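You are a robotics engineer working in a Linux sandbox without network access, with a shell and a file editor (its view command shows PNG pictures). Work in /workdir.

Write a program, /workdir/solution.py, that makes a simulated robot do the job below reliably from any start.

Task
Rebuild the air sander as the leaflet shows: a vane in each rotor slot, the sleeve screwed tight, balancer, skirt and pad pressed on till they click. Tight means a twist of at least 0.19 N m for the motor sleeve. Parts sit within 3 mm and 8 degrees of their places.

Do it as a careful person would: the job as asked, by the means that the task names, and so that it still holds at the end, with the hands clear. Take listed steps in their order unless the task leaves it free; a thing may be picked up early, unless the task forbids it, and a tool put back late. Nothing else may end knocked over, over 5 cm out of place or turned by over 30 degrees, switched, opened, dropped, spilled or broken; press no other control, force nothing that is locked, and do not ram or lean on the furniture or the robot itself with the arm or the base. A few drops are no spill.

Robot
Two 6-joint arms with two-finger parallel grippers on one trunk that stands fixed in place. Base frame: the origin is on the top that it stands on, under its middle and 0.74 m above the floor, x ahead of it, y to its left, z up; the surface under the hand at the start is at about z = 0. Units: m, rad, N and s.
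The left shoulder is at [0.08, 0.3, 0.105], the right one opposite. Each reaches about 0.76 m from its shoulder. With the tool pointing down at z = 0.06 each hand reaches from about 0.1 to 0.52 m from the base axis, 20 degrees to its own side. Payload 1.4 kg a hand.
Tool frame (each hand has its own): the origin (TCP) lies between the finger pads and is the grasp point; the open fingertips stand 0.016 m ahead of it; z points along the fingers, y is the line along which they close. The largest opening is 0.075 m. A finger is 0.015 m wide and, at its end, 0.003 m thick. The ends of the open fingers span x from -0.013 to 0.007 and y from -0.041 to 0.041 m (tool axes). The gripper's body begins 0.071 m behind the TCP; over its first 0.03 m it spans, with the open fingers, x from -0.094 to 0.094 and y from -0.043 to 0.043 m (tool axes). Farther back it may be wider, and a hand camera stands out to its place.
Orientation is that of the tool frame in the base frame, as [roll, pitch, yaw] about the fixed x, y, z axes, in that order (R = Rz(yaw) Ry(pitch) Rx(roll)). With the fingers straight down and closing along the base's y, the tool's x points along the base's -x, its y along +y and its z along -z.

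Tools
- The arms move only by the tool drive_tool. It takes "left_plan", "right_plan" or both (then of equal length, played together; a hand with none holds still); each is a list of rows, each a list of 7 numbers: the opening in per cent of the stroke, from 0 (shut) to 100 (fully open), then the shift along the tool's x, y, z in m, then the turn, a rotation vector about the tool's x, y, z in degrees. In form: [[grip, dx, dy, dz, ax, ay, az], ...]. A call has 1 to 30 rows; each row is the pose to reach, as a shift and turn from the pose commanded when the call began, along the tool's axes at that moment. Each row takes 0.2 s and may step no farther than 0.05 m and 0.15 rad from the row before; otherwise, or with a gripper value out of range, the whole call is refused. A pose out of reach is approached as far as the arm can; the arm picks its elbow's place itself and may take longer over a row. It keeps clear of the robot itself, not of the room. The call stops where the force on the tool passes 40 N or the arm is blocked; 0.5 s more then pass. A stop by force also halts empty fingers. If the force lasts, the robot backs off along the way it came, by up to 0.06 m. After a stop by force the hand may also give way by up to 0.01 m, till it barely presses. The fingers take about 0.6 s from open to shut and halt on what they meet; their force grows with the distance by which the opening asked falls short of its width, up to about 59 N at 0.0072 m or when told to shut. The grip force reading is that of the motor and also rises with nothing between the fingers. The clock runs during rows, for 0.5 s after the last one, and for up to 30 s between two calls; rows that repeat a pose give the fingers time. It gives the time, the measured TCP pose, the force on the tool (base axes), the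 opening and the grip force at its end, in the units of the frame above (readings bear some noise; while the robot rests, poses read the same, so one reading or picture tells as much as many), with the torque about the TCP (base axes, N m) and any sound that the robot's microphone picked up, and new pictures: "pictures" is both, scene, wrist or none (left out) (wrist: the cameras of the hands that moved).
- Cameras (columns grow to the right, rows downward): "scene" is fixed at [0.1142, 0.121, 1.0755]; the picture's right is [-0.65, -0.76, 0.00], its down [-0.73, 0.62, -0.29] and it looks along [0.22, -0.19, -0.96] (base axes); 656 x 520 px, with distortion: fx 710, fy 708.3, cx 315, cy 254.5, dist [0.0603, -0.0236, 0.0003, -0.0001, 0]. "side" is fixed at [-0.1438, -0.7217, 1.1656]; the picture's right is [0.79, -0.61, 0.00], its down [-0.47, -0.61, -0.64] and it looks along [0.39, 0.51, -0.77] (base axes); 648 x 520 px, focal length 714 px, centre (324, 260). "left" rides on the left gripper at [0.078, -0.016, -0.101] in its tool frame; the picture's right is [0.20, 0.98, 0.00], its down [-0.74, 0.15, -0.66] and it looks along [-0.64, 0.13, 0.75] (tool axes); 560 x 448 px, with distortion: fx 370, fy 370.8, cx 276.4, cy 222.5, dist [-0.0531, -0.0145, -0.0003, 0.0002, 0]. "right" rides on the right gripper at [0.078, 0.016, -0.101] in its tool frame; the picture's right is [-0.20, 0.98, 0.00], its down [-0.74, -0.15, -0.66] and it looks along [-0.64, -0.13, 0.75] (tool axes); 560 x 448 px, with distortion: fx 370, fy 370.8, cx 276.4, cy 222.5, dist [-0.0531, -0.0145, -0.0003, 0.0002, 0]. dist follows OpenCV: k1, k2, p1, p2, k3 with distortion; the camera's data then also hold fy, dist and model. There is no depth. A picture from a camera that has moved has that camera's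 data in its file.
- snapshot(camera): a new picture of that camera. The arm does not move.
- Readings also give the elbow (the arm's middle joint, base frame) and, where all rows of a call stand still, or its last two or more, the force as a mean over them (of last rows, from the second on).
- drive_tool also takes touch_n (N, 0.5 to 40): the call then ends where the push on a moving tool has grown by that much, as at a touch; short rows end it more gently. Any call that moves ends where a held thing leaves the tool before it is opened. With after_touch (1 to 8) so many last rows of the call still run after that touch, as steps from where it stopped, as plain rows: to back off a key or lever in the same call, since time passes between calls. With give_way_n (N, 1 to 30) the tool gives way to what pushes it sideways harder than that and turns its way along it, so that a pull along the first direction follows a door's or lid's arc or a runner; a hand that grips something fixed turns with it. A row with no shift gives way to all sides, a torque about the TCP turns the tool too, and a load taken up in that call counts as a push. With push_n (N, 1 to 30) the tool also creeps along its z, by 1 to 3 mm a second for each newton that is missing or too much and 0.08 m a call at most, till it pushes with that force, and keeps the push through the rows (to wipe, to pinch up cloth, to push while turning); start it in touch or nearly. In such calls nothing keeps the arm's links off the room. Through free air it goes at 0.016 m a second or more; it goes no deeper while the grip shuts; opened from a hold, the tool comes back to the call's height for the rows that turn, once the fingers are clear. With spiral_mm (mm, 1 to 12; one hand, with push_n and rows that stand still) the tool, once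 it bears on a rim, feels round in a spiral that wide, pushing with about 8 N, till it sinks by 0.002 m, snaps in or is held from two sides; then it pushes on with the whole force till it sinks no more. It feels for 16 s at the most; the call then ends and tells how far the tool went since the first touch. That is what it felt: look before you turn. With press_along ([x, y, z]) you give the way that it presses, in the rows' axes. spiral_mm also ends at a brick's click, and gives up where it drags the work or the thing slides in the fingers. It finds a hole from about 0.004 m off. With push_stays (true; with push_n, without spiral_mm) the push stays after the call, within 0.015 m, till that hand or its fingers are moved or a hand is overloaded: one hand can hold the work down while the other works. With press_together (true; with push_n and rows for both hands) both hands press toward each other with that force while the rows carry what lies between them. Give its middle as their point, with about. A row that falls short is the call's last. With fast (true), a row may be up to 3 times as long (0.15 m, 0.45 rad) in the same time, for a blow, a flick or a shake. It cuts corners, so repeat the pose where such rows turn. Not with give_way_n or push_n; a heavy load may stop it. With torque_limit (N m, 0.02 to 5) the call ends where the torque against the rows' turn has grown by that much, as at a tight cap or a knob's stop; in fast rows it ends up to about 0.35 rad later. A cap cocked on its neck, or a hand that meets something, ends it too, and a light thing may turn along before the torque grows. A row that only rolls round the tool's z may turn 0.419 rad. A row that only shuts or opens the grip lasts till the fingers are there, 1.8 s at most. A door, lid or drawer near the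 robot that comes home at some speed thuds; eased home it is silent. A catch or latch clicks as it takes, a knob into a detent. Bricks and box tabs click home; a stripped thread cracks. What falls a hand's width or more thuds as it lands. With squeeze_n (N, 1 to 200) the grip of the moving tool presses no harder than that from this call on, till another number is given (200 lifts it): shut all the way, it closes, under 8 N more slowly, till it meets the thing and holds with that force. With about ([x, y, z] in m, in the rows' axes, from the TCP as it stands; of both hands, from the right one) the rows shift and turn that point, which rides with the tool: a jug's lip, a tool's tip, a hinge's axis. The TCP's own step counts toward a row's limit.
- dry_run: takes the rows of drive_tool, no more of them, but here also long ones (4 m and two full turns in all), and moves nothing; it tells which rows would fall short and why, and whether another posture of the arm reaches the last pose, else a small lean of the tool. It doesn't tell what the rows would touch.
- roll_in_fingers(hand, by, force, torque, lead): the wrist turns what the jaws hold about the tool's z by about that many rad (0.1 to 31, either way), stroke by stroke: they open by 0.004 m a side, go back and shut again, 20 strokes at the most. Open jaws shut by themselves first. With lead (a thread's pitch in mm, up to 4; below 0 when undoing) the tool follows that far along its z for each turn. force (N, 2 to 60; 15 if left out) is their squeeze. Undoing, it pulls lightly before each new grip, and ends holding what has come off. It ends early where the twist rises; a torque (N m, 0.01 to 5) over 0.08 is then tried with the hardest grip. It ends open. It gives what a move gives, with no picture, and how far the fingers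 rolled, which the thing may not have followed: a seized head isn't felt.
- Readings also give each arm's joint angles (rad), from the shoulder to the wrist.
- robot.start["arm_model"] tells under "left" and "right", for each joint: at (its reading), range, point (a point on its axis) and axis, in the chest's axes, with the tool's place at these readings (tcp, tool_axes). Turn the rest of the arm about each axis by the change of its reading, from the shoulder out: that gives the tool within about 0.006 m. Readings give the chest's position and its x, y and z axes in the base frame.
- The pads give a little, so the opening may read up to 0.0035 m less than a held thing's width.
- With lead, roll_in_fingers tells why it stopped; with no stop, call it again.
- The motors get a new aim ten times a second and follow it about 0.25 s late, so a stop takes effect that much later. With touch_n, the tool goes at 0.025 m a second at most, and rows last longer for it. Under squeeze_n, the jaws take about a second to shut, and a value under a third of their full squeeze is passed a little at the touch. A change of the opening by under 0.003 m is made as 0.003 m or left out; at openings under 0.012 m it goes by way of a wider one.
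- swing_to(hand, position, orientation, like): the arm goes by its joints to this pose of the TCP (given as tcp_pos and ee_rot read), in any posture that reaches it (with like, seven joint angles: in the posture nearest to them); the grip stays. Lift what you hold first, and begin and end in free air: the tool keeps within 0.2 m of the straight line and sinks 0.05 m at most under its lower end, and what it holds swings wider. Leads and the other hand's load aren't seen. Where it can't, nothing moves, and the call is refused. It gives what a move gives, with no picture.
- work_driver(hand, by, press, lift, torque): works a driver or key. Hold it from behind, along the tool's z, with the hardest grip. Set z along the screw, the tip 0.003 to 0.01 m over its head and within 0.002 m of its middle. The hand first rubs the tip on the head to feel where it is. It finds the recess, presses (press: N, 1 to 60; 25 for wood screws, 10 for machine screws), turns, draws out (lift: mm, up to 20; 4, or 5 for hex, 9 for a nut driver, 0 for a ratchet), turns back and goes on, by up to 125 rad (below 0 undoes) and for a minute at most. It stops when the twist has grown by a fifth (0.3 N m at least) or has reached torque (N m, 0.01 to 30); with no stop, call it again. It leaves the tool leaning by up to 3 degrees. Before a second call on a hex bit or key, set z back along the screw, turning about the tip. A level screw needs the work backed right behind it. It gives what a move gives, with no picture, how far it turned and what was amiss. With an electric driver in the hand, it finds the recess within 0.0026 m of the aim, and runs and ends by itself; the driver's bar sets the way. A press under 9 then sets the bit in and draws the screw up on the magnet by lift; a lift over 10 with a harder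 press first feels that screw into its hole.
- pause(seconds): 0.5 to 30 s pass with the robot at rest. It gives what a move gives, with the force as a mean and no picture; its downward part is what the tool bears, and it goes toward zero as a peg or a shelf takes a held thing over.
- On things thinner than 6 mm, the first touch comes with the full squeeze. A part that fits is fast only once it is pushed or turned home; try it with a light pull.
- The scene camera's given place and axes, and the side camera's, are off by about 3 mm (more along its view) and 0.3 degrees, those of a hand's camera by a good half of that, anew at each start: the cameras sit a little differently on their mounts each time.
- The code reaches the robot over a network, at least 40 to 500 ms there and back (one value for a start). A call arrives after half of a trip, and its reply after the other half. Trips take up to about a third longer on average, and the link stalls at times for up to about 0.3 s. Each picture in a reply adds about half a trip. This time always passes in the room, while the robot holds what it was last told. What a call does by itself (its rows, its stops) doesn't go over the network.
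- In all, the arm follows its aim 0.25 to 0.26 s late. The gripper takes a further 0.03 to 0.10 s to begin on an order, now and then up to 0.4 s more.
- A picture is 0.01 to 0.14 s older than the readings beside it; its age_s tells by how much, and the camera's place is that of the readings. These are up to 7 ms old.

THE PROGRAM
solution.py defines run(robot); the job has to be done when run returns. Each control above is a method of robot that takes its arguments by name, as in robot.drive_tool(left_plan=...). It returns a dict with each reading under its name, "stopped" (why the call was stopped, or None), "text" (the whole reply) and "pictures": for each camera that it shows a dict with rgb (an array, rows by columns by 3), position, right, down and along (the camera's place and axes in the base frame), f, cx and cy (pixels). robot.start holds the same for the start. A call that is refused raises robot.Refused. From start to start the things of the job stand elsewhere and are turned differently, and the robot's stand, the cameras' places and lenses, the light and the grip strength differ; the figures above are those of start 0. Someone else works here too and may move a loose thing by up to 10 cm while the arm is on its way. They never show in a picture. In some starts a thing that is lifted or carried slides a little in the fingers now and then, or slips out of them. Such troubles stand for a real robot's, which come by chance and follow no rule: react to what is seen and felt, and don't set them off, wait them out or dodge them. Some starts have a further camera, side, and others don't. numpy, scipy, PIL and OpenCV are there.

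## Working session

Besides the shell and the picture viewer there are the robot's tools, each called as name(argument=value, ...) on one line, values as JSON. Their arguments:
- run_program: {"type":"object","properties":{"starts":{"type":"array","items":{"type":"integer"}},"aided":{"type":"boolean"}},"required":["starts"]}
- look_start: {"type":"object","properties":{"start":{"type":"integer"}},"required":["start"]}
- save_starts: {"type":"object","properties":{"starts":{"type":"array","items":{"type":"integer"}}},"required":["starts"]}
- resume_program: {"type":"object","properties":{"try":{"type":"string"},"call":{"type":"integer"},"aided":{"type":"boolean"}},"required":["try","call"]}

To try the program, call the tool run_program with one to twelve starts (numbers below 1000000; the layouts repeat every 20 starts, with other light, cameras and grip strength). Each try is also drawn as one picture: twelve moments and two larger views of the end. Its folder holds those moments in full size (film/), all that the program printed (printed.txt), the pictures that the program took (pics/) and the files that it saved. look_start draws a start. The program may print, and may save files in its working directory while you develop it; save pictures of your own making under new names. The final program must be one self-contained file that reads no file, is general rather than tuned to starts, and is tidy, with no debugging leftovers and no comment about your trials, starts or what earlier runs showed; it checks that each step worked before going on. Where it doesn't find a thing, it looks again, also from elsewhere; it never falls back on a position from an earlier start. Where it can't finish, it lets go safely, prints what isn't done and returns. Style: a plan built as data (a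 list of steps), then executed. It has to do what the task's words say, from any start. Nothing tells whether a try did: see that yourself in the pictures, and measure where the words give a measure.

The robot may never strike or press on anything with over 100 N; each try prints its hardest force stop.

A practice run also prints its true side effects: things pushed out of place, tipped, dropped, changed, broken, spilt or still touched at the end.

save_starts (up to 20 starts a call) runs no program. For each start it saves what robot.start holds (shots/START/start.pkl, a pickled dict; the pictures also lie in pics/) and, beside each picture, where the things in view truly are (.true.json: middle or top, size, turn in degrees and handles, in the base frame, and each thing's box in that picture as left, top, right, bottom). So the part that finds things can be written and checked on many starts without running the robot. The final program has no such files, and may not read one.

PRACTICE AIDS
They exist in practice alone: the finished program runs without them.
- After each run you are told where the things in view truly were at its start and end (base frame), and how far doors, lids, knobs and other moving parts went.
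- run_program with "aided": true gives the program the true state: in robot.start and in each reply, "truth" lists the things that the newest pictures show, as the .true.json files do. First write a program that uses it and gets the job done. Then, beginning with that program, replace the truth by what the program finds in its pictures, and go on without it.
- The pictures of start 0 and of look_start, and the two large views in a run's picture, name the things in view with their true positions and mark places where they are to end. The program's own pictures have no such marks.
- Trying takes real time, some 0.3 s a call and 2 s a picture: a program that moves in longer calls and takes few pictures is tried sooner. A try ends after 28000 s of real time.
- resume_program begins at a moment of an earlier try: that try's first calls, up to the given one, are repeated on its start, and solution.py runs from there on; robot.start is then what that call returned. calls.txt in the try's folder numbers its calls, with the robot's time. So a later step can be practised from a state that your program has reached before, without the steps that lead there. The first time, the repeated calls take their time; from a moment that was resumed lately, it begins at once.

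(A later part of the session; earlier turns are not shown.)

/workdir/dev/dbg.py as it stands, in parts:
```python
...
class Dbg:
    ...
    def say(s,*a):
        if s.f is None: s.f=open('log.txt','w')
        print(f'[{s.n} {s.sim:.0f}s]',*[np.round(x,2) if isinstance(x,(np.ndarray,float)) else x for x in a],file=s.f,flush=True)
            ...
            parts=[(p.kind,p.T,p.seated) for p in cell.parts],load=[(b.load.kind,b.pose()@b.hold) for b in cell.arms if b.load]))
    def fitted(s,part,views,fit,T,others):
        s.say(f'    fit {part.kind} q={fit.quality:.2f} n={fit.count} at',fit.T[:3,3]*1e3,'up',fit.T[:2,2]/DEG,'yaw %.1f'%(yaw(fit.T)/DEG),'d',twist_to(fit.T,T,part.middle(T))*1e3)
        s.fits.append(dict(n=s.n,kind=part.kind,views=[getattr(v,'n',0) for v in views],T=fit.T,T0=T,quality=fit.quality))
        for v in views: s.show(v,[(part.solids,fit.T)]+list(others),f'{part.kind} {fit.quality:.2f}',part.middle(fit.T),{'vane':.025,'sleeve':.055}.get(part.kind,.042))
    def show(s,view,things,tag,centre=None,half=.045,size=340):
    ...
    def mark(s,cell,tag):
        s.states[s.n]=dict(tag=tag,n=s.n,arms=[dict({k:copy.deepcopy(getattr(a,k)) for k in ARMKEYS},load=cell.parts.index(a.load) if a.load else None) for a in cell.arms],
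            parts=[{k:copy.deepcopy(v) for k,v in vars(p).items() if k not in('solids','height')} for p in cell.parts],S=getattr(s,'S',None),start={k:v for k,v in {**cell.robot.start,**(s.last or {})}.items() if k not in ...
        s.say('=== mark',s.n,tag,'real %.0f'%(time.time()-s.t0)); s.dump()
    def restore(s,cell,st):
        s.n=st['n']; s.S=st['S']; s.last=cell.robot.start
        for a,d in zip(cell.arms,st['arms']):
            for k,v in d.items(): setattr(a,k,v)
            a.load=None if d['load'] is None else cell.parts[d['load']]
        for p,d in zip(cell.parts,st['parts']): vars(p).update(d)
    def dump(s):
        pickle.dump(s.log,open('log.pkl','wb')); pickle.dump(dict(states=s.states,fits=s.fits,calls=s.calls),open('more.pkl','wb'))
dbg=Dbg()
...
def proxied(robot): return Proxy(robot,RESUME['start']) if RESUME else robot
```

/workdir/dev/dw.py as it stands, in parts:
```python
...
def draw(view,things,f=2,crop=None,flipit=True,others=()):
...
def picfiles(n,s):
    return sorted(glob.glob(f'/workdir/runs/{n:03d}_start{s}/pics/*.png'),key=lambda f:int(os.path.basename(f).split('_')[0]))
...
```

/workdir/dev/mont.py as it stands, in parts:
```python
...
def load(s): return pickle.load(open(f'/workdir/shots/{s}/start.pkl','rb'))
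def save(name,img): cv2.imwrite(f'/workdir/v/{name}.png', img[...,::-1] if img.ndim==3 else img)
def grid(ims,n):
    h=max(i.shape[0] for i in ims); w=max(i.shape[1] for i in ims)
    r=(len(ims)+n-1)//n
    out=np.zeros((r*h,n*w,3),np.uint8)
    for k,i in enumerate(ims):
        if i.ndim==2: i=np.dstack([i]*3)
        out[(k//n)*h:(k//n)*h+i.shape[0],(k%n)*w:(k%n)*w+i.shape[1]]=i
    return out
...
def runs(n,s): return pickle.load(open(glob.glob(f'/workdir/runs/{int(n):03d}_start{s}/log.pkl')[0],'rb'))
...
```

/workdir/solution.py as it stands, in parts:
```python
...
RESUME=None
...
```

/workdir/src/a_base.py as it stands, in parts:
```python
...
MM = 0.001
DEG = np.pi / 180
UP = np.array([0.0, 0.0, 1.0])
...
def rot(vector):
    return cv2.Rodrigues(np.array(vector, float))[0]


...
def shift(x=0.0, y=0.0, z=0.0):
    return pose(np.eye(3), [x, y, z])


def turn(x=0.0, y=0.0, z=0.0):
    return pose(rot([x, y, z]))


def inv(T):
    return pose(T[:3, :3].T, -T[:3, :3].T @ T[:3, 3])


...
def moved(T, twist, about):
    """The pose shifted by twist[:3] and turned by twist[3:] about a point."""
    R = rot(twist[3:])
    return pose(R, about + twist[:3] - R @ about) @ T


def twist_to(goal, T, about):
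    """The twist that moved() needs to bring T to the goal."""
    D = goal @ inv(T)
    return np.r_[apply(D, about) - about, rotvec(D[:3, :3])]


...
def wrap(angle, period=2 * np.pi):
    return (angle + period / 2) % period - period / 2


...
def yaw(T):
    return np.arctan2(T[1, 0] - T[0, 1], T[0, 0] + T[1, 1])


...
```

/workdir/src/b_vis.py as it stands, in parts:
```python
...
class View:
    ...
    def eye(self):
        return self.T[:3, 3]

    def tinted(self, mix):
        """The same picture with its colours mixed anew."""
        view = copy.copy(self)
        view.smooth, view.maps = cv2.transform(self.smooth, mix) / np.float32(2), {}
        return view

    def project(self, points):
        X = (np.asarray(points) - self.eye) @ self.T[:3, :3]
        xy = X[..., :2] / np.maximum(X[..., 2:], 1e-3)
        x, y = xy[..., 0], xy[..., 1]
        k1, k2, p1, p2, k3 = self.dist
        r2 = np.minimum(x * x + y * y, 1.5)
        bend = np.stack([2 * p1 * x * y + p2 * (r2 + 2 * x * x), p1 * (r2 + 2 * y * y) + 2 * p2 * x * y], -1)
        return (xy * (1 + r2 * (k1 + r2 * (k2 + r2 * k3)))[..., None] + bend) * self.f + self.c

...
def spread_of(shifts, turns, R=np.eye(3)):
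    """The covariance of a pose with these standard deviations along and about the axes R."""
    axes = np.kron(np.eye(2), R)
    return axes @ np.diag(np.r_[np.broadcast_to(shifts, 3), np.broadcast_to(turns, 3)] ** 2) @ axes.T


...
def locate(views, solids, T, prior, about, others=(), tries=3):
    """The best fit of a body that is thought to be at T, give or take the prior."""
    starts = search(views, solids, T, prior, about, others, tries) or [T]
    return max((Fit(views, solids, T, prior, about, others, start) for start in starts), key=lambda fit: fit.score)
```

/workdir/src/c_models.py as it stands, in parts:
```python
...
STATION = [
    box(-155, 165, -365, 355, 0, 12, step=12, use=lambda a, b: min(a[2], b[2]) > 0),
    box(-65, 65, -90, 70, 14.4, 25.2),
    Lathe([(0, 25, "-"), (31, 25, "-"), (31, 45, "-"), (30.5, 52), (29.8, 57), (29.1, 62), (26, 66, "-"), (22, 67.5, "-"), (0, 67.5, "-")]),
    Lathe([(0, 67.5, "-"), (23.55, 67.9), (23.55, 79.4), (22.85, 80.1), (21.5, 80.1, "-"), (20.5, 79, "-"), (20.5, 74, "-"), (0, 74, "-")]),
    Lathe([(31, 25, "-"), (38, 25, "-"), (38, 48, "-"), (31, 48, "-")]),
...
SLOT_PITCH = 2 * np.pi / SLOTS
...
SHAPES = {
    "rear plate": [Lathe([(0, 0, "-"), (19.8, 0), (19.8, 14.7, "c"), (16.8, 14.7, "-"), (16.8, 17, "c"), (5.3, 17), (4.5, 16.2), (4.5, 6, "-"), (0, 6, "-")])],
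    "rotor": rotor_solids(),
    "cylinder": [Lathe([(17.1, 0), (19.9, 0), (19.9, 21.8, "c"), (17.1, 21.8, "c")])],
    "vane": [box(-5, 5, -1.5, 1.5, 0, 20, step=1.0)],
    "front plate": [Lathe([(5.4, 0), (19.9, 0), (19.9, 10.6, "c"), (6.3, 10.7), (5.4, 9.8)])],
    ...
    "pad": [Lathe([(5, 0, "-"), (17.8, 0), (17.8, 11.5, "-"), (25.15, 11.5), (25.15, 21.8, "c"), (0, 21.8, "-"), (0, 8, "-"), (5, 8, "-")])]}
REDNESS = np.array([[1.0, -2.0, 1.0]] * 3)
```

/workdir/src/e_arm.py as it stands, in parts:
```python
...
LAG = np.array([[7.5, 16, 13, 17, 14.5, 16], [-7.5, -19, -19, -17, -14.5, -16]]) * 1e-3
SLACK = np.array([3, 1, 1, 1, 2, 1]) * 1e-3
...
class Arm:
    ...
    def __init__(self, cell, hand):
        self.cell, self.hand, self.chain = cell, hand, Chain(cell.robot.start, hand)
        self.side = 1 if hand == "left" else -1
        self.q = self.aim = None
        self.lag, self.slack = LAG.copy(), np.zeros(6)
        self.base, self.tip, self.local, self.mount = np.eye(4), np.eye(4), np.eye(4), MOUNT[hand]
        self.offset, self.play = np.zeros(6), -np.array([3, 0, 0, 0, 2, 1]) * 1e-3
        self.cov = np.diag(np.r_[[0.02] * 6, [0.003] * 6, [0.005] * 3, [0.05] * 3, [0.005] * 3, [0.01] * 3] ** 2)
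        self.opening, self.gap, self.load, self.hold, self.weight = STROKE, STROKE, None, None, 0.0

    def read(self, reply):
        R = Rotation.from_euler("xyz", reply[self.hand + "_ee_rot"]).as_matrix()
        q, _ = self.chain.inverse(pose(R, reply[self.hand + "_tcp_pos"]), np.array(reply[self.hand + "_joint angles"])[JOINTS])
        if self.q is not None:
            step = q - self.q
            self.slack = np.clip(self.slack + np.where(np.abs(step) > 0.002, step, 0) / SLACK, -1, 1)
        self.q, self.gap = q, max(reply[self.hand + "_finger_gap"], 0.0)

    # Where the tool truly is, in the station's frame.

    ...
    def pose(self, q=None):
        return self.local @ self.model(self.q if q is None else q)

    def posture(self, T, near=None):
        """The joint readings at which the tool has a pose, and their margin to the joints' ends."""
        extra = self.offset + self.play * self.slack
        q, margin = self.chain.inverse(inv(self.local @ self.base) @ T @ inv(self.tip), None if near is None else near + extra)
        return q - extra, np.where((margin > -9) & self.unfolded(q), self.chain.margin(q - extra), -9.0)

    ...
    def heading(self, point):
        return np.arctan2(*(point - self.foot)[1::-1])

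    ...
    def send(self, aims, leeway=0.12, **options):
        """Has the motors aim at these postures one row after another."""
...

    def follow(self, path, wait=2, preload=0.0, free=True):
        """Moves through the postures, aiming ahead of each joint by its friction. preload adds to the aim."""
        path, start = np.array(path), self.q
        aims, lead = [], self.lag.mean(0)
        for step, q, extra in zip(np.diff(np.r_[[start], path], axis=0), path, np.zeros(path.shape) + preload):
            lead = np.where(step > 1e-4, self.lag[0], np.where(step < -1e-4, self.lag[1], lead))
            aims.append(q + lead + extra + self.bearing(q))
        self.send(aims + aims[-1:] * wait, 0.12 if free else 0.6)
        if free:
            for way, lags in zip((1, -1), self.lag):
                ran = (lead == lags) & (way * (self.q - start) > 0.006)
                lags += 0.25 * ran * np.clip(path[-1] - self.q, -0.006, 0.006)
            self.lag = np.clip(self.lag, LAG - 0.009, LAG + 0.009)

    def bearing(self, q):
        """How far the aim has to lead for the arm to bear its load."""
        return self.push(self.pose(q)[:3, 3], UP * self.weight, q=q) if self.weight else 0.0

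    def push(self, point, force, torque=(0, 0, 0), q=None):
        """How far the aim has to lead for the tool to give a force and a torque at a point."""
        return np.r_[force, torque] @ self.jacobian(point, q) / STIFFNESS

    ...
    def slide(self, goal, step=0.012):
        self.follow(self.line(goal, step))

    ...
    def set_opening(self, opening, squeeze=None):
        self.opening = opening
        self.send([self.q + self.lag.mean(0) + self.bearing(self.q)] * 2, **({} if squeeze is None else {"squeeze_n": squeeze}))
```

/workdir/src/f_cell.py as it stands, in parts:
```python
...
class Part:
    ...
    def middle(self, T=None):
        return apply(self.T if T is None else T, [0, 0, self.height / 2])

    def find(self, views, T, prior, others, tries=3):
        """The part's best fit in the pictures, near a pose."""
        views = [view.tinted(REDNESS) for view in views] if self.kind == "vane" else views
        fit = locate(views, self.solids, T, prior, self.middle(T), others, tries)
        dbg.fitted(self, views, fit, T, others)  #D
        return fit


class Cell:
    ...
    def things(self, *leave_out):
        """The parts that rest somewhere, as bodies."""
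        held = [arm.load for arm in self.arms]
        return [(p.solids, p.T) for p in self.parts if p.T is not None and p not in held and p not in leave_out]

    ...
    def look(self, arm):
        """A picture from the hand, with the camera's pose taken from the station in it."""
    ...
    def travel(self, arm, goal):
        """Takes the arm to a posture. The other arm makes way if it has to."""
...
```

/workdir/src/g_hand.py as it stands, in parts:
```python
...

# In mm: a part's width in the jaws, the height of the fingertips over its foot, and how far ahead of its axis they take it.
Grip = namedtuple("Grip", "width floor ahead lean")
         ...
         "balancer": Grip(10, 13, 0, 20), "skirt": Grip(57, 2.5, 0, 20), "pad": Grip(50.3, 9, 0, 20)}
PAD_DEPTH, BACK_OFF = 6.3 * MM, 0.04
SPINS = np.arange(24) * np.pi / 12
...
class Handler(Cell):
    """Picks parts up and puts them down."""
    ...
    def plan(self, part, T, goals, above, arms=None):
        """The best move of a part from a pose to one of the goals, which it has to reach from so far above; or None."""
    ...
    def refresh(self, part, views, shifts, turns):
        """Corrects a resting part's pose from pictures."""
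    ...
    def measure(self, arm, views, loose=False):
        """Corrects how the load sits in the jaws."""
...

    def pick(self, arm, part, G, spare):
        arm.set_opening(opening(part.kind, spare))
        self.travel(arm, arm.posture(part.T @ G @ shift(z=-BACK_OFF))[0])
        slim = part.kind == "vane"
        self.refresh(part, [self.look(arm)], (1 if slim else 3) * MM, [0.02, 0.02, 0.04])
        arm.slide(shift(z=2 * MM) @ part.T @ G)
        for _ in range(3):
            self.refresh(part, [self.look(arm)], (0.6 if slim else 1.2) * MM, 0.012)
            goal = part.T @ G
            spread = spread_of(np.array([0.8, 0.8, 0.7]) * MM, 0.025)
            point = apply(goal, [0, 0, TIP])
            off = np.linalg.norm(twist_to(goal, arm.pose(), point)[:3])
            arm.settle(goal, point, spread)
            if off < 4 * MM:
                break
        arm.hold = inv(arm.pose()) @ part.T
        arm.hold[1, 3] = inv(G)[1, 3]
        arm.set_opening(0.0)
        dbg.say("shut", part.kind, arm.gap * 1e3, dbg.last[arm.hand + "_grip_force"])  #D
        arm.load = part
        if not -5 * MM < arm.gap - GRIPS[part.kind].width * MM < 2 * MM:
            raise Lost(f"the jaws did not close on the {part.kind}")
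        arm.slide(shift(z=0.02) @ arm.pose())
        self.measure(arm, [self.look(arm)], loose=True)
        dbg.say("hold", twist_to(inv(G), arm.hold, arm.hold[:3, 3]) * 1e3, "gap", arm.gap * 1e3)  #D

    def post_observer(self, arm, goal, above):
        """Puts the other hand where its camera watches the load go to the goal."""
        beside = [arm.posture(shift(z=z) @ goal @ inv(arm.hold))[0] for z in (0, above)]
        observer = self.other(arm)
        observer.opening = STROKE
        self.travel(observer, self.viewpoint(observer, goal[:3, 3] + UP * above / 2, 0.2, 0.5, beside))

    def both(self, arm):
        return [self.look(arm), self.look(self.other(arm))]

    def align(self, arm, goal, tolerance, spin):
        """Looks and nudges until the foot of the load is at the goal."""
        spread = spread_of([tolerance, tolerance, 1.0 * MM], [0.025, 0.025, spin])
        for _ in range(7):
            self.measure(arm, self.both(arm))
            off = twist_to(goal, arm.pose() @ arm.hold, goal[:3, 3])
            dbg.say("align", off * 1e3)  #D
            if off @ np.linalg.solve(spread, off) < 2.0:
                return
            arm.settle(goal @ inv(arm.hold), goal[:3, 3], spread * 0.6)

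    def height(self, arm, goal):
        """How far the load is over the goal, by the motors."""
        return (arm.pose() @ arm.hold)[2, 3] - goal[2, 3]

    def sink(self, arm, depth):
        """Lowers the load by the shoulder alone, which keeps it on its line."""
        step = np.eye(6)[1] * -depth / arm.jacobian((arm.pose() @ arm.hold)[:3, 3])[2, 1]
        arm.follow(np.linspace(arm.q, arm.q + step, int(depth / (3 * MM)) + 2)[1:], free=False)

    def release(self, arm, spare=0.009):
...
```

```bash
cd /workdir; cat > dev/ov.py <<'E'
"""ov.py run start first last [every]: montage of the fit overlays"""
from mont import *
r,s,a,b=map(int,sys.argv[1:5]); pat=sys.argv[5:] 
d=glob.glob(f'/workdir/runs/{r:03d}_start{s}*')[0]
F=[f for f in sorted(glob.glob(d+'/o_*.jpg')) if a<=int(os.path.basename(f).split('_')[1])<=b]
if pat: F=[f for f in F if str(int(os.path.basename(f).split('_')[1])) in pat]
print(len(F)); F=F[-20:]; n=4 if len(F)<=12 else 5; z=340 if n==4 else 272
save('a',grid([cv2.resize(cv2.imread(f)[...,::-1],(z,z),interpolation=cv2.INTER_AREA) for f in F],n))
E
cd dev; grep 'fit ' ../runs/009_start0/log.txt | cut -c1-100 | awk 'NR>12' | tail -22; python3 ov.py 9 0 0 300 77 121 124 128 201 208
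```

```text
[104 119s]     fit rotor q=0.62 n=361 at [-5.26 -1.51 99.94] up [ 0.18 -0.4 ] yaw 135.2 d [-0.69 -0.
[111 126s]     fit rotor q=0.62 n=356 at [ -1.    -0.46 100.56] up [-0.84 -0.89] yaw 133.5 d [-0.16 
[114 128s]     fit rotor q=0.60 n=362 at [-2.21 -1.26 93.03] up [0.34 0.29] yaw 134.9 d [ 0.08  0.07
[117 130s]     fit rotor q=0.57 n=362 at [-0.4  -0.69 93.32] up [-0.04  0.38] yaw 135.6 d [-0.03 -0.
[121 133s]     fit rotor q=0.57 n=363 at [ 0.02 -0.31 93.31] up [0.05 0.45] yaw 135.7 d [ 0.05  0.04
[124 136s]     fit rotor q=0.59 n=346 at [-0.29 -0.71 81.5 ] up [1.37 1.75] yaw 135.8 d [-0.05 -0.03
[128 139s]     fit rotor q=0.60 n=462 at [ 0.15 -0.09 80.88] up [0.08 0.13] yaw 135.8 d [ -0.19  -0.
[131 144s]     fit cylinder q=0.57 n=186 at [-32.06 340.97  12.63] up [-0.33  0.2 ] yaw -84.0 d [-3.
[133 146s]     fit cylinder q=0.49 n=177 at [-33.4  340.89  12.94] up [0.6  0.19] yaw -84.0 d [-1.17
[137 150s]     fit cylinder q=0.49 n=143 at [-32.18 341.68  31.95] up [0.01 0.15] yaw -84.0 d [  2.5
[141 158s]     fit cylinder q=0.58 n=226 at [ -6.83  -4.51 146.81] up [0.99 0.59] yaw -136.2 d [-0.2
[146 162s]     fit cylinder q=0.58 n=227 at [  0.41   0.72 145.38] up [-1.11 -0.28] yaw -130.1 d [ -
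[151 166s]     fit cylinder q=0.57 n=229 at [ -0.35  -0.35 147.05] up [-0.92  0.2 ] yaw -128.5 d [ 0
[154 170s]     fit cylinder q=0.59 n=192 at [-0.61 -0.34 90.95] up [ 1.51 -1.3 ] yaw -134.8 d [-0.23
[161 176s]     fit cylinder q=0.59 n=189 at [ 0.34  0.5  91.42] up [ 2.05 -1.52] yaw -132.6 d [-0.22
[168 183s]     fit cylinder q=0.57 n=190 at [-0.15  0.59 89.12] up [ 1.23 -0.48] yaw -132.7 d [-0.1 
[175 189s]     fit cylinder q=0.56 n=190 at [-0.21  0.07 89.91] up [ 1.37 -0.18] yaw -132.3 d [-0.11
[182 196s]     fit cylinder q=0.58 n=192 at [-0.73 -0.19 90.41] up [1.62 0.07] yaw -131.5 d [-0.14  
[189 203s]     fit cylinder q=0.60 n=192 at [-0.84 -0.56 91.02] up [1.71 0.32] yaw -130.9 d [ 0.09 -
[196 209s]     fit cylinder q=0.59 n=192 at [-0.06 -0.   91.62] up [1.25 0.23] yaw -131.6 d [ 0.07 -
[204 217s]     fit cylinder q=0.57 n=194 at [ 0.1  -0.18 92.23] up [1.27 0.47] yaw -131.2 d [-0.06  
[208 220s]     fit cylinder q=0.61 n=300 at [-0.48  0.4  89.21] up [ 1.27 -0.66] yaw -131.3 d [-0.59
10
```

View /workdir/v/a.png

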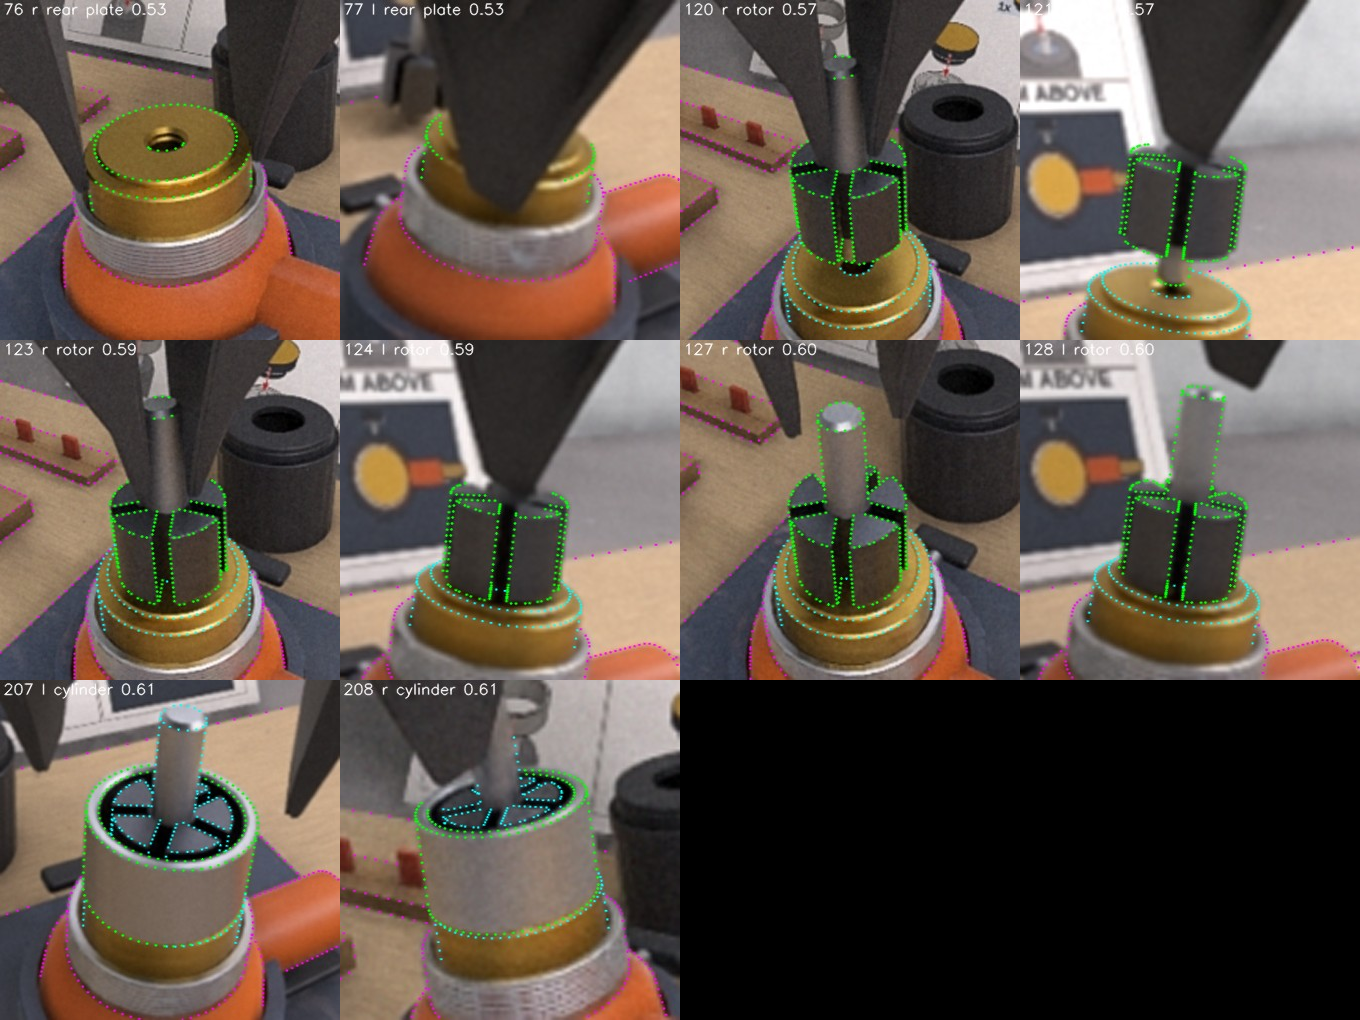

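```bash
cd /workdir; python3 - <<'E'
p='src/e_arm.py'; s=open(p).read()
s=s.replace('''            step = q - self.q
            self.slack = np.clip(self.slack + np.where(np.abs(step) > 0.002, step, 0) / SLACK, -1, 1)
''','''            step = q - self.q
            real = (np.abs(step) > 0.004) | (self.driven * step > 0.001)
            self.slack = np.clip(self.slack + step * real / SLACK, -1, 1)
        self.driven = np.zeros(6)
''')
s=s.replace("self.lag, self.slack = LAG.copy(), np.zeros(6)","self.lag, self.slack, self.driven = LAG.copy(), np.zeros(6), np.zeros(6)")
a=s.index("    def follow("); b=s.index("    def bearing(")
s=s[:a]+'''    def follow(self, path, wait=2, preload=0.0, free=True):
        """Moves through the postures, aiming ahead of each joint by its friction. preload adds to the aim."""
        path, start = np.array(path), self.q
        aims, way = [], np.zeros(6)
        for step, q, extra in zip(np.diff(np.r_[[start], path], axis=0), path, np.zeros(path.shape) + preload):
            way = np.where(np.abs(step) > 1e-4, np.sign(step), way)
            aims.append(q + self.lead(way) + self.bearing(q) + extra)
        self.driven = way
        self.send(aims + aims[-1:] * wait, 0.12 if free else 0.6)
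        wanted, went = path[-1] - start, self.q - start
        if free and np.abs(wanted).max() < 0.08:
            gain = np.where(went * way < 0.001, 0.8, 0.3) * (wanted * way > 0.001)
            self.lag += gain * np.clip(wanted - went, -0.005, 0.005) * [way > 0, way < 0]
            self.lag = np.clip(self.lag, LAG - 0.012, LAG + 0.012)
        dbg.moved(self, wanted, went, free)  #D

    def lead(self, way):
        """How far the aim has to lead each joint for it to move this way, or to rest."""
        return np.choose(np.sign(way).astype(int) + 1, [self.lag[1], self.lag.mean(0), self.lag[0]])

'''+s[b:]
s=s.replace("self.send([self.q + self.lag.mean(0) + self.bearing(self.q)] * 2,","self.send([self.q + self.lag.mean(0) + self.bearing(self.q)] * 2, 0.6,")
open(p,'w').write(s)

p='dev/dbg.py'; s=open(p).read()
s=s.replace("    def fitted(","""    def moved(s,arm,wanted,went,free):
        if np.abs(wanted).max()<.08: s.say('      step',arm.hand[0],np.round(wanted*1e3).astype(int),np.round(went*1e3).astype(int))
    def fitted(""")
open(p,'w').write(s)

p='src/g_hand.py'; s=open(p).read()
a=s.index("# In mm: a part's width"); b=s.index("PAD_DEPTH, BACK_OFF")
s=s[:a]+'''# A part's width in the jaws, the height of the fingertips over its foot and how far ahead of its axis they take it (mm),
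# the usual lean of the tool (degrees) and the part's weight (N).
Grip = namedtuple("Grip", "width floor ahead lean weight")
GRIPS = {"rear plate": Grip(39.6, 6.8, 0, 22, 1.6), "rotor": Grip(10, 32, 0, 22, 0.9), "cylinder": Grip(39.8, 5, 0, 22, 0.55),
         "vane": Grip(3, 9, -5.6, 33, 0), "front plate": Grip(39.8, 1.8, 0, 22, 0.35), "sleeve": Grip(55, 26, 0, 30, 0.8),
         "balancer": Grip(10, 13, 0, 20, 0.3), "skirt": Grip(57, 2.5, 0, 20, 0.1), "pad": Grip(50.3, 9, 0, 20, 0.2)}
'''+s[b:]
s=s.replace('''    def pick(self, arm, part, G, spare):
''','''    def take(self, arm, part, G, spare):
        """Shuts the jaws on a resting part."""
''')
s=s.replace('''        arm.slide(shift(z=0.02) @ arm.pose())
''','''
    def lift(self, arm):
        arm.weight = GRIPS[arm.load.kind].weight
        arm.slide(shift(z=0.02) @ arm.pose())
''').replace('''        dbg.say("hold", twist_to(inv(G), arm.hold, arm.hold[:3, 3]) * 1e3, "gap", arm.gap * 1e3)  #D
''','''        dbg.say("hold", arm.hold[:3, 3] * 1e3, "gap", arm.gap * 1e3)  #D
''')
s=s.replace("spread_of(np.array([0.8, 0.8, 0.7]) * MM, 0.025)","spread_of(np.array([1.0, 1.0, 0.9]) * MM, 0.03)")
s=s.replace("spread = spread_of([tolerance, tolerance, 1.0 * MM], [0.025, 0.025, spin])","spread = spread_of([tolerance, tolerance, max(1.4 * MM, 2 * tolerance)], [0.025, 0.025, spin])")
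open(p,'w').write(s)
E
cat > dev/x8.py <<'E'
def run(robot):
    cell=Handler(proxied(robot))
    try: go(cell)
    finally: dbg.dump(); print('real',time.time()-dbg.t0)
def level(T): return pose(rot([0,0,yaw(T)]),T[:3,3])
def spin(cell,part,by):
    move,spare=cell.plan(part,part.T,[part.T@turn(z=by)],0); arm,G,goal=move
    cell.take(arm,part,G,spare); T=arm.pose(); c=part.T[:3,3]
    path,m=arm.posture(np.array([moved(T,np.r_[0,0,0,0,0,a],c) for a in np.linspace(0,by,int(abs(by)/.1)+2)[1:]]),arm.q)
    dbg.say('spin',arm.hand,by,m.min()); arm.follow(path,free=False); old=part.T; cell.release(arm)
    part.T=pose(rot([0,0,yaw(part.T)]),old[:3,3]); cell.refresh(part,[cell.look(arm)],.4*MM,[.01,.01,.1])
def go(cell):
    dbg.restore(cell,RESUME)
    for a in cell.arms: a.lag=LAG.copy()
    rotor=cell.part('rotor'); vanes=sorted([p for p in cell.parts if p.kind=='vane'],key=lambda p:p.T[1,3]); left=cell.arms[0]
    empty=list(range(5))
    for part in vanes:
        dbg.mark(cell,'vane')
        while True:
            rel=[turn(z=k*SLOT_PITCH)@shift(x=.011,z=.022)@turn(z=f) for k in empty for f in (0,np.pi)]
            goals=[level(rotor.T)@r for r in rel]
            move,spare=cell.plan(part,part.T,goals,.018)
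            ideal=left.heading(np.zeros(3))+np.pi
            if move:
                i=[k for k,g in enumerate(goals) if g is move.goal][0]
                dev=wrap(ideal-yaw(rotor.T)-empty[i//2]*SLOT_PITCH); dbg.say('dev',dev)
                if abs(dev)<1.3: break
            by=min([wrap(ideal-yaw(rotor.T)-k*SLOT_PITCH) for k in empty],key=abs)
            spin(cell,rotor,np.clip(by,-1.3,1.3))
        arm,G,goal=move; empty.pop(i//2); above=.018
        dbg.say('plan',arm.hand,'lean',np.arccos(-G[2,2])/DEG,arm.posture(part.T@G),arm.posture(goal@G))
        cell.take(arm,part,G,spare); cell.lift(arm)
        cell.post_observer(arm,goal,above)
        cell.travel(arm,arm.posture(shift(z=above)@goal@inv(arm.hold))[0])
        dbg.mark(cell,'vane above')
        views=cell.both(arm); cell.measure(arm,views); cell.refresh(rotor,views,.3*MM,[.005,.005,.04]); goal=level(rotor.T)@rel[i]
        hover=shift(z=.011)@goal
        arm.slide(hover@inv(arm.hold),.006)
        cell.align(arm,hover,.35*MM,.03)
        cell.sink(arm,cell.height(arm,goal))
        dbg.say('sunk',twist_to(arm.pose()@arm.hold,goal,goal[:3,3])*1e3,(arm.aim-arm.q)*1e3)
        cell.measure(arm,cell.both(arm))
        cell.release(arm); part.T=shift(z=-.012)@goal; part.seated=True
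        v=cell.both(arm); dbg.show(v[0],[(part.solids,part.T)]+cell.things(part),'done',part.middle()+UP*.01,.03)
    dbg.mark(cell,'end')
E
dev/mk x8.py 9 0 208; sed -n 206,210p runs/009_start0/calls.txt
```

```text
206 220.2 s drive_tool
207 220.4 s snapshot
208 220.6 s snapshot
```

resume_program(try="009_start0", call=208, aided=true)

```text
start 0: the program crashed; ended at 229 s after 5 calls; force stops 0; side effects: none; picture: runs/010_start0/film.png
truly, at the start (base frame, m): rear end plate middle [0.256, -0.159, 0.021], turned -102.0 degrees; rotor middle [0.5, -0.097, 0.04], turned 109.0 degrees; motor cylinder middle [0.331, 0.326, 0.023], turned -84.0 degrees; vane middle [0.465, 0.28, 0.022], turned -90.0 degrees; vane middle [0.465, 0.242, 0.022], turned -90.0 degrees; vane middle [0.465, 0.204, 0.022], turned -90.0 degrees; vane middle [0.465, 0.166, 0.022], turned -90.0 degrees; vane middle [0.465, 0.128, 0.022], turned -90.0 degrees; front end plate middle [0.235, -0.007, 0.018], turned -140.0 degrees; motor sleeve middle [0.481, 0.01, 0.039], turned -32.0 degrees; balancer middle [0.368, -0.244, 0.022], turned 132.0 degrees; dust skirt middle [0.376, -0.388, 0.019], turned 117.0 degrees; sanding pad middle [0.484, -0.369, 0.023], turned 1.0 degrees; clamped sander body middle [0.36, -0.027, 0.046], turned -90.0 degrees; sander work board middle [0.365, -0.02, 0.012], turned -90.0 degrees; leaflet middle [0.646, 0.005, 0.133], turned -91.0 degrees
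truly, at the end (base frame, m): rear end plate middle [0.36, -0.015, 0.083], turned -75.0 degrees; rotor middle [0.36, -0.015, 0.109], turned 135.0 degrees; motor cylinder middle [0.36, -0.015, 0.1], turned -131.0 degrees; vane middle [0.465, 0.28, 0.022], turned -90.0 degrees; vane middle [0.465, 0.242, 0.022], turned -90.0 degrees; vane middle [0.465, 0.204, 0.022], turned -90.0 degrees; vane middle [0.465, 0.166, 0.022], turned -90.0 degrees; vane middle [0.465, 0.128, 0.022], turned -90.0 degrees; front end plate middle [0.235, -0.007, 0.018], turned -139.0 degrees; motor sleeve middle [0.481, 0.01, 0.039], turned -32.0 degrees; balancer middle [0.368, -0.244, 0.022], turned 132.0 degrees; dust skirt middle [0.376, -0.388, 0.019], turned 117.0 degrees; sanding pad middle [0.484, -0.369, 0.023], turned 1.0 degrees; sander work board middle [0.365, -0.02, 0.012], turned -90.0 degrees; clamped sander body middle [0.36, -0.027, 0.046], turned -90.0 degrees; leaflet middle [0.646, 0.005, 0.133], turned -91.0 degrees
real 383.89262986183167
Traceback (most recent call last):
  File "solution.py", line 1195, in run
    try: go(cell)
         ~~^^^^^^
  File "solution.py", line 1224, in go
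    cell.take(arm,part,G,spare); cell.lift(arm)
    ~~~~~~~~~^^^^^^^^^^^^^^^^^^
  File "solution.py", line 1053, in take
    self.refresh(part, [self.look(arm)], (0.6 if slim else 1.2) * MM, 0.012)
    ~~~~~~~~~~~~^^^^^^^^^^^^^^^^^^^^^^^^^^^^^^^^^^^^^^^^^^^^^^^^^^^^^^^^^^^^
  File "solution.py", line 1029, in refresh
    raise Lost(f"the {part.kind} is not to be seen where it was")
<run_path>.Lost: the vane is not to be seen where it was
```

```bash
cd /workdir; cat runs/010_start0/log.txt | cut -c1-200; cd dev; python3 ov.py 10 0 0 999
```

```text
[208 0s] === mark 208 vane real 371
[208 0s] dev -0.08
[208 0s] plan left lean 33.0 (array([ 0.3 ,  0.52,  1.52,  0.85,  1.06, -1.29]), array(0.69)) (array([0.86, 0.17, 1.66, 0.67, 1.64, 0.02]), array(0.87))
[211 226s]   look left q=0.48 n=318 d= [-2.52  1.03  0.88 -2.7   1.73 -1.67]
[211 226s]     fit vane q=0.40 n=39 at [105.38 143.27  11.48] up [-0.16  0.  ] yaw -89.4 d [ 0.35  0.27 -0.52 -0.04 -2.81 11.29]
[213 228s]   look left q=0.45 n=273 d= [-2.46 -0.71  1.23 -2.36  2.63 -5.67]
[213 228s]     fit vane q=0.23 n=39 at [105.39 143.24  11.53] up [-0.21  0.  ] yaw -89.3 d [ 0.   -0.03  0.05  0.   -0.86  1.32]
2
```

View /workdir/v/a.png

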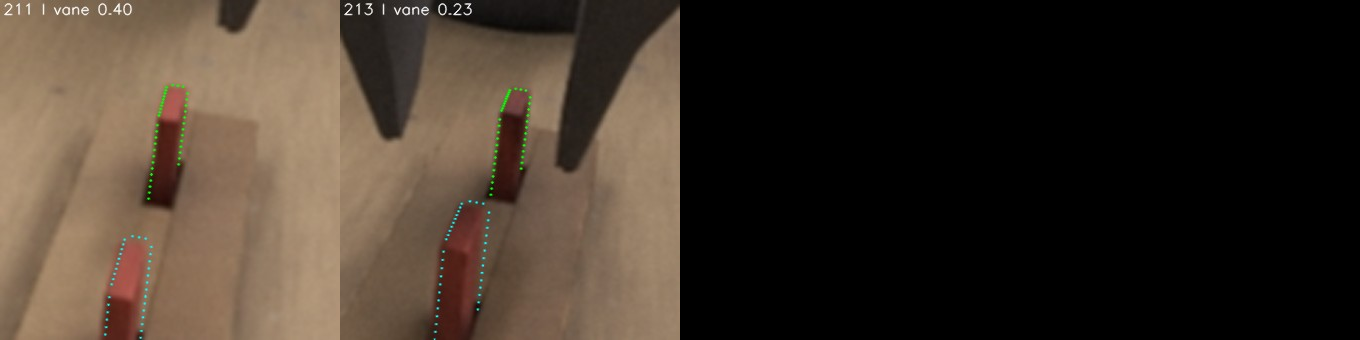

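```bash
cd /workdir; python3 - <<'E'
p='src/b_vis.py'; s=open(p).read()
a=s.index("    def tinted("); b=s.index("    def project(")
s=s[:a]+'''    @functools.cached_property
    def red(self):
        """The same picture with nothing but its red things in it, as bright in shadow as in light."""
        view, redness = copy.copy(self), self.smooth @ np.float32([1, -2, 1])
        peak = cv2.blur(cv2.dilate(cv2.blur(redness, (3, 3)), np.ones((15, 15))), (7, 7))
        view.smooth, view.maps = np.dstack([redness * 50 / np.maximum(peak, 28)] * 3), {}
        return view

'''+s[b:]
open(p,'w').write(s)
p='src/f_cell.py'; s=open(p).read()
s=s.replace("view.tinted(REDNESS)","view.red")
open(p,'w').write(s)
p='src/c_models.py'; s=open(p).read()
s=s.replace("REDNESS = np.array([[1.0, -2.0, 1.0]] * 3)\n","")
open(p,'w').write(s)
E
cat > dev/t.py <<'E'
exec(open('/workdir/dev/dw.py').read())
print([os.path.basename(f) for f in picfiles(10,0)][-5:])
L=runs(10,0); F=picfiles(10,0)[-2:]; ims=[]
for l,f in zip(L,F):
    l['file']=f; v=view(l); T=[p[1] for p in l['parts'] if p[0]=='vane' and p[1][1,3]<.15][0]
    f=locate([v.red],SHAPES['vane'],T,spread_of(.001,.02),T[:3,3],[(STATION,np.eye(4))]); print(f.quality,f.T[:3,3])
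    ims+=[np.clip(v.red.smooth*3+60,0,255).astype(np.uint8)[::-1,::-1],draw(v,[(STATION,np.eye(4))],1)]
save('a',grid(ims,2))
E
cd dev; python3 t.py; ./mk x8.py 9 0 208
```

```text
['239_right.png', '242_left.png', '245_left.png']
0.6117164381679613 [0.105 0.143 0.011]
0.590011883528711 [0.105 0.143 0.012]
```

View /workdir/v/a.png

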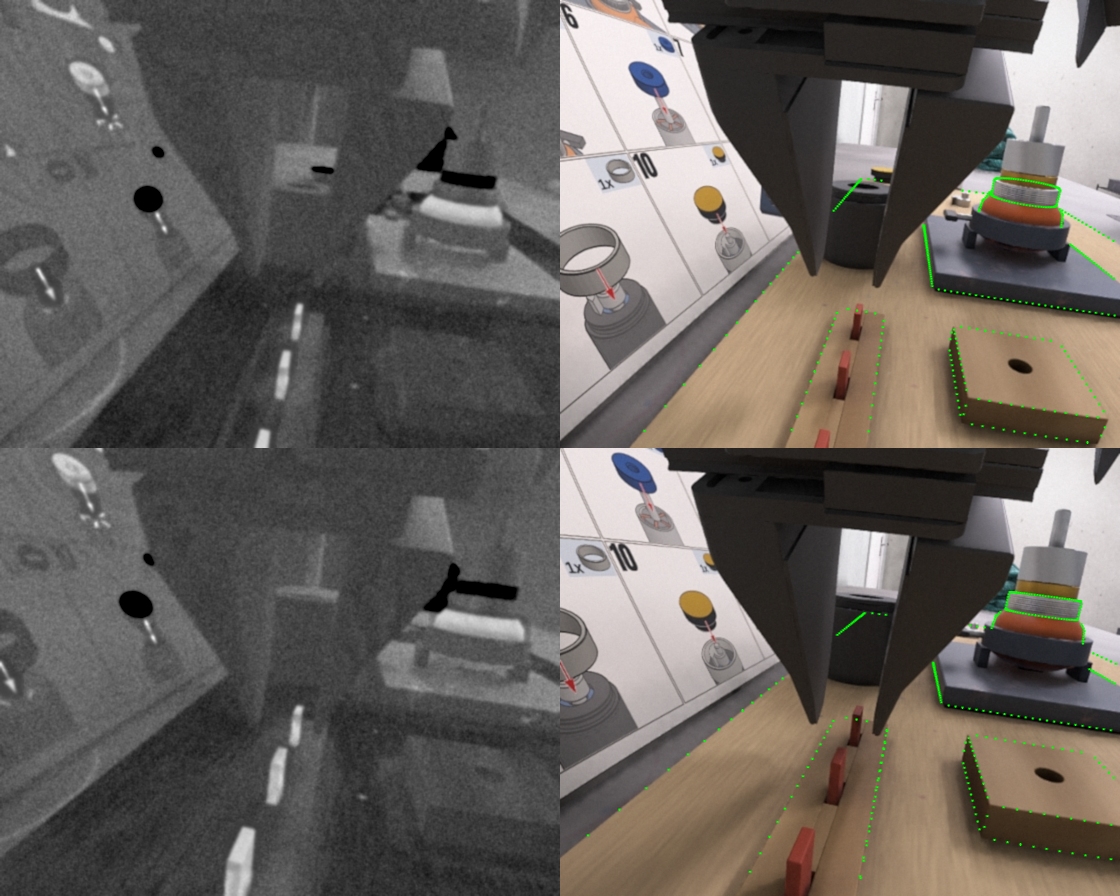

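resume_program(try="009_start0", call=208, aided=true)

```text
start 0: the program crashed; ended at 267 s after 45 calls; force stops 0; side effects: sander cylinder is still touched; sander vane4 is still touched; picture: runs/011_start0/film.png
truly, at the start (base frame, m): rear end plate middle [0.256, -0.159, 0.021], turned -102.0 degrees; rotor middle [0.5, -0.097, 0.04], turned 109.0 degrees; motor cylinder middle [0.331, 0.326, 0.023], turned -84.0 degrees; vane middle [0.465, 0.28, 0.022], turned -90.0 degrees; vane middle [0.465, 0.242, 0.022], turned -90.0 degrees; vane middle [0.465, 0.204, 0.022], turned -90.0 degrees; vane middle [0.465, 0.166, 0.022], turned -90.0 degrees; vane middle [0.465, 0.128, 0.022], turned -90.0 degrees; front end plate middle [0.235, -0.007, 0.018], turned -140.0 degrees; motor sleeve middle [0.481, 0.01, 0.039], turned -32.0 degrees; balancer middle [0.368, -0.244, 0.022], turned 132.0 degrees; dust skirt middle [0.376, -0.388, 0.019], turned 117.0 degrees; sanding pad middle [0.484, -0.369, 0.023], turned 1.0 degrees; clamped sander body middle [0.36, -0.027, 0.046], turned -90.0 degrees; sander work board middle [0.365, -0.02, 0.012], turned -90.0 degrees; leaflet middle [0.646, 0.005, 0.133], turned -91.0 degrees
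truly, at the end (base frame, m): rear end plate middle [0.36, -0.015, 0.083], turned -75.0 degrees; rotor middle [0.36, -0.015, 0.109], turned 135.0 degrees; motor cylinder middle [0.36, -0.015, 0.1], turned -131.0 degrees; vane middle [0.465, 0.28, 0.022], turned -90.0 degrees; vane middle [0.465, 0.242, 0.022], turned -90.0 degrees; vane middle [0.465, 0.204, 0.022], turned -90.0 degrees; vane middle [0.465, 0.166, 0.022], turned -90.0 degrees; vane middle [0.353, -0.008, 0.112], turned -46.0 degrees; front end plate middle [0.235, -0.007, 0.018], turned -140.0 degrees; motor sleeve middle [0.481, 0.01, 0.039], turned -32.0 degrees; balancer middle [0.368, -0.244, 0.022], turned 132.0 degrees; dust skirt middle [0.376, -0.388, 0.019], turned 117.0 degrees; sanding pad middle [0.484, -0.369, 0.023], turned 1.0 degrees; clamped sander body middle [0.36, -0.027, 0.046], turned -90.0 degrees; sander work board middle [0.365, -0.02, 0.012], turned -90.0 degrees; leaflet middle [0.646, 0.005, 0.133], turned -91.0 degrees
real 119.70931553840637
Traceback (most recent call last):
  File "solution.py", line 1196, in run
    try: go(cell)
         ~~^^^^^^
  File "solution.py", line 1235, in go
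    cell.measure(arm,cell.both(arm))
    ~~~~~~~~~~~~^^^^^^^^^^^^^^^^^^^^
  File "solution.py", line 1044, in measure
    raise Lost(f"the {part.kind} is not to be seen in the jaws")
<run_path>.Lost: the vane is not to be seen in the jaws
```

```bash
cd /workdir; grep -v 'look ' runs/011_start0/log.txt | cut -c1-150; cd dev; python3 ov.py 11 0 215 999
```

```text
[208 0s] === mark 208 vane real 1
[208 0s] dev -0.08
[208 0s] plan left lean 33.0 (array([ 0.3 ,  0.52,  1.52,  0.85,  1.06, -1.29]), array(0.69)) (array([0.86, 0.17, 1.66, 0.67, 1.64, 0.02]), array(0.87
[211 226s]     fit vane q=0.61 n=39 at [105.32 143.25  11.55] up [0.15 0.01] yaw -89.5 d [ 0.35  0.25 -0.45 -0.09  2.57  8.36]
[213 228s]     fit vane q=0.60 n=41 at [105.22 143.17  11.65] up [ 0.16 -0.  ] yaw -89.3 d [-0.1  -0.08  0.11  0.18  0.2   3.15]
[214 230s]       step l [  0  10   0   0 -18  -6] [ -1   3  -1  -1 -10 -11]
[215 231s]       step l [  0   8   0   0 -14   5] [ -2   4   2  -1 -14   3]
[216 232s]       step l [ 0  4  0  0 -6  0] [ 1 -1  2 -2 -1  0]
[217 233s]       step l [ 0  4  0  0 -4  4] [-1  7 -2  2 -5  0]
[218 233s]     fit vane q=0.58 n=39 at [105.37 143.2   11.53] up [ 0.08 -0.  ] yaw -89.2 d [ 0.14  0.03 -0.13  0.02 -1.36  3.23]
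[219 235s]       step l [ 0  0 -3  0 10 10] [ 0 -1 -4  2  9 16]
[220 236s]       step l [  0   0   0   0   5 -12] [  0   1  -1   0   6 -14]
[221 237s] shut vane 1.8 59.1
[222 239s]       step l [ -1 -14 -60  74   0  -1] [ -4  -2 -59  77  -1  -4]
[223 239s]     fit vane q=0.65 n=24 at [104.4  143.98  26.64] up [ 0.78 -0.24] yaw -89.2 d [ 0.43 -0.19  1.02 -0.27 -2.36  0.34]
[223 239s] hold [ 4.96  0.42 28.15] gap 1.8
[224 240s]       step r [ 41  19  15 -26  12   2] [ 36  26  20 -25   9   4]
[225 245s] === mark 225 vane above real 41
[227 245s]     fit vane q=0.53 n=57 at [ -5.97   8.86 121.34] up [ 0.02 -0.29] yaw -44.1 d [-0.32  0.35  0.02  0.82  1.07 -0.46]
[227 245s]     fit rotor q=0.65 n=243 at [-0.03  0.12 80.93] up [-0.03  0.14] yaw 134.7 d [ -0.24   0.22   0.05  -0.26  -1.99 -18.  ]
[228 247s]       step l [  1  -7  40 -37 -13 -15] [  0  -2  38 -37 -26 -18]
[230 247s]     fit vane q=0.50 n=56 at [ -8.28   6.84 112.33] up [ 0.52 -0.02] yaw -45.6 d [ 0.08 -0.03 -0.02  1.13  2.22 -1.36]
[230 247s] align [ 0.49  1.1   1.61 -0.35 -9.11  5.73]
[231 249s]       step l [ 0 -4  0  2  6  0] [-1 -4  1  1  8  2]
[233 249s]     fit vane q=0.56 n=57 at [ -9.46   8.1  113.25] up [ 0.51 -0.08] yaw -45.6 d [-0.8   0.75 -0.21  1.06  1.33 -1.34]
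[233 249s] align [ 1.68 -0.16  0.7  -1.42 -8.86  5.56]
[234 251s]       step l [ 0  0  0 -5  6  0] [ 0  2 -1 -2  8  0]
[235 252s]       step l [ 0 -2  0 -2  0 10] [-1 -1 -1  0 -2 11]
[236 253s]       step l [0 0 0 0 0 8] [-1 -1  3 -1 -2 10]
[237 254s]       step l [ 0  0  0 -2  0  0] [-1  0 -1  0 -1 -1]
[238 256s]       step l [  0   0   0  -2  -7 -16] [  0   0   0  -3 -14 -13]
[240 256s]     fit vane q=0.59 n=57 at [ -8.47   5.48 114.18] up [0.63 0.53] yaw -45.4 d [ 0.73 -0.54  0.06  0.32  0.11 -0.57]
[240 256s] align [  0.7    2.46  -0.22   9.32 -10.94   2.75]
[241 258s]       step l [ 0  0  0  6 11  0] [ 0  0 -2 12  9  2]
[242 259s]       step l [  0   0   0  -5   0 -26] [  1   0   0  -6  -2 -30]
[243 260s]       step l [ 0  0  0  0  7 21] [ 0 -1  2 -1  8 24]
[244 261s]       step l [0 0 0 0 0 5] [ 0  0 -1  1 -3  7]
[245 262s]       step l [  0   0   0   0   0 -17] [  0  -1   1  -1  -1 -14]
[247 262s]     fit vane q=0.60 n=56 at [ -7.42   8.34 114.01] up [ 0.17 -0.16] yaw -45.7 d [-0.19  0.01  0.13 -1.24  0.35 -1.3 ]
[247 262s] align [-0.35 -0.41 -0.08 -2.79 -3.06  8.25]
[248 264s]       step l [ 0  0  0  0  0 11] [ 1  1 -1  1  0  9]
[250 264s]     fit vane q=0.56 n=57 at [ -7.63   7.99 113.93] up [0.35 0.04] yaw -45.4 d [ 0.05 -0.07 -0.16 -1.21 -0.07 -0.74]
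[250 264s] align [-0.14 -0.06  0.    0.78 -6.02  3.14]
[251 267s]       step l [ 0 28  0  0  0  0] [-2 29  4 -3 -3 -1]
[251 267s] sunk [ 0.55  0.27 -0.78 18.42 26.49 -3.07] [ 1.82 20.96 -6.62 -0.7   1.9   2.41]
[253 267s]     fit vane q=0.43 n=5 at [ -7.13   7.56 101.94] up [ 1.54 -1.14] yaw -45.5 d [ 0.34 -0.36 -0.02  0.26  0.24  0.05]
[253 267s]     fit vane q=0.49 n=5 at [ -6.99   7.43 101.93] up [ 1.61 -1.21] yaw -45.5 d [ 0.48 -0.5  -0.02  1.49  1.45 -0.01]
20
```

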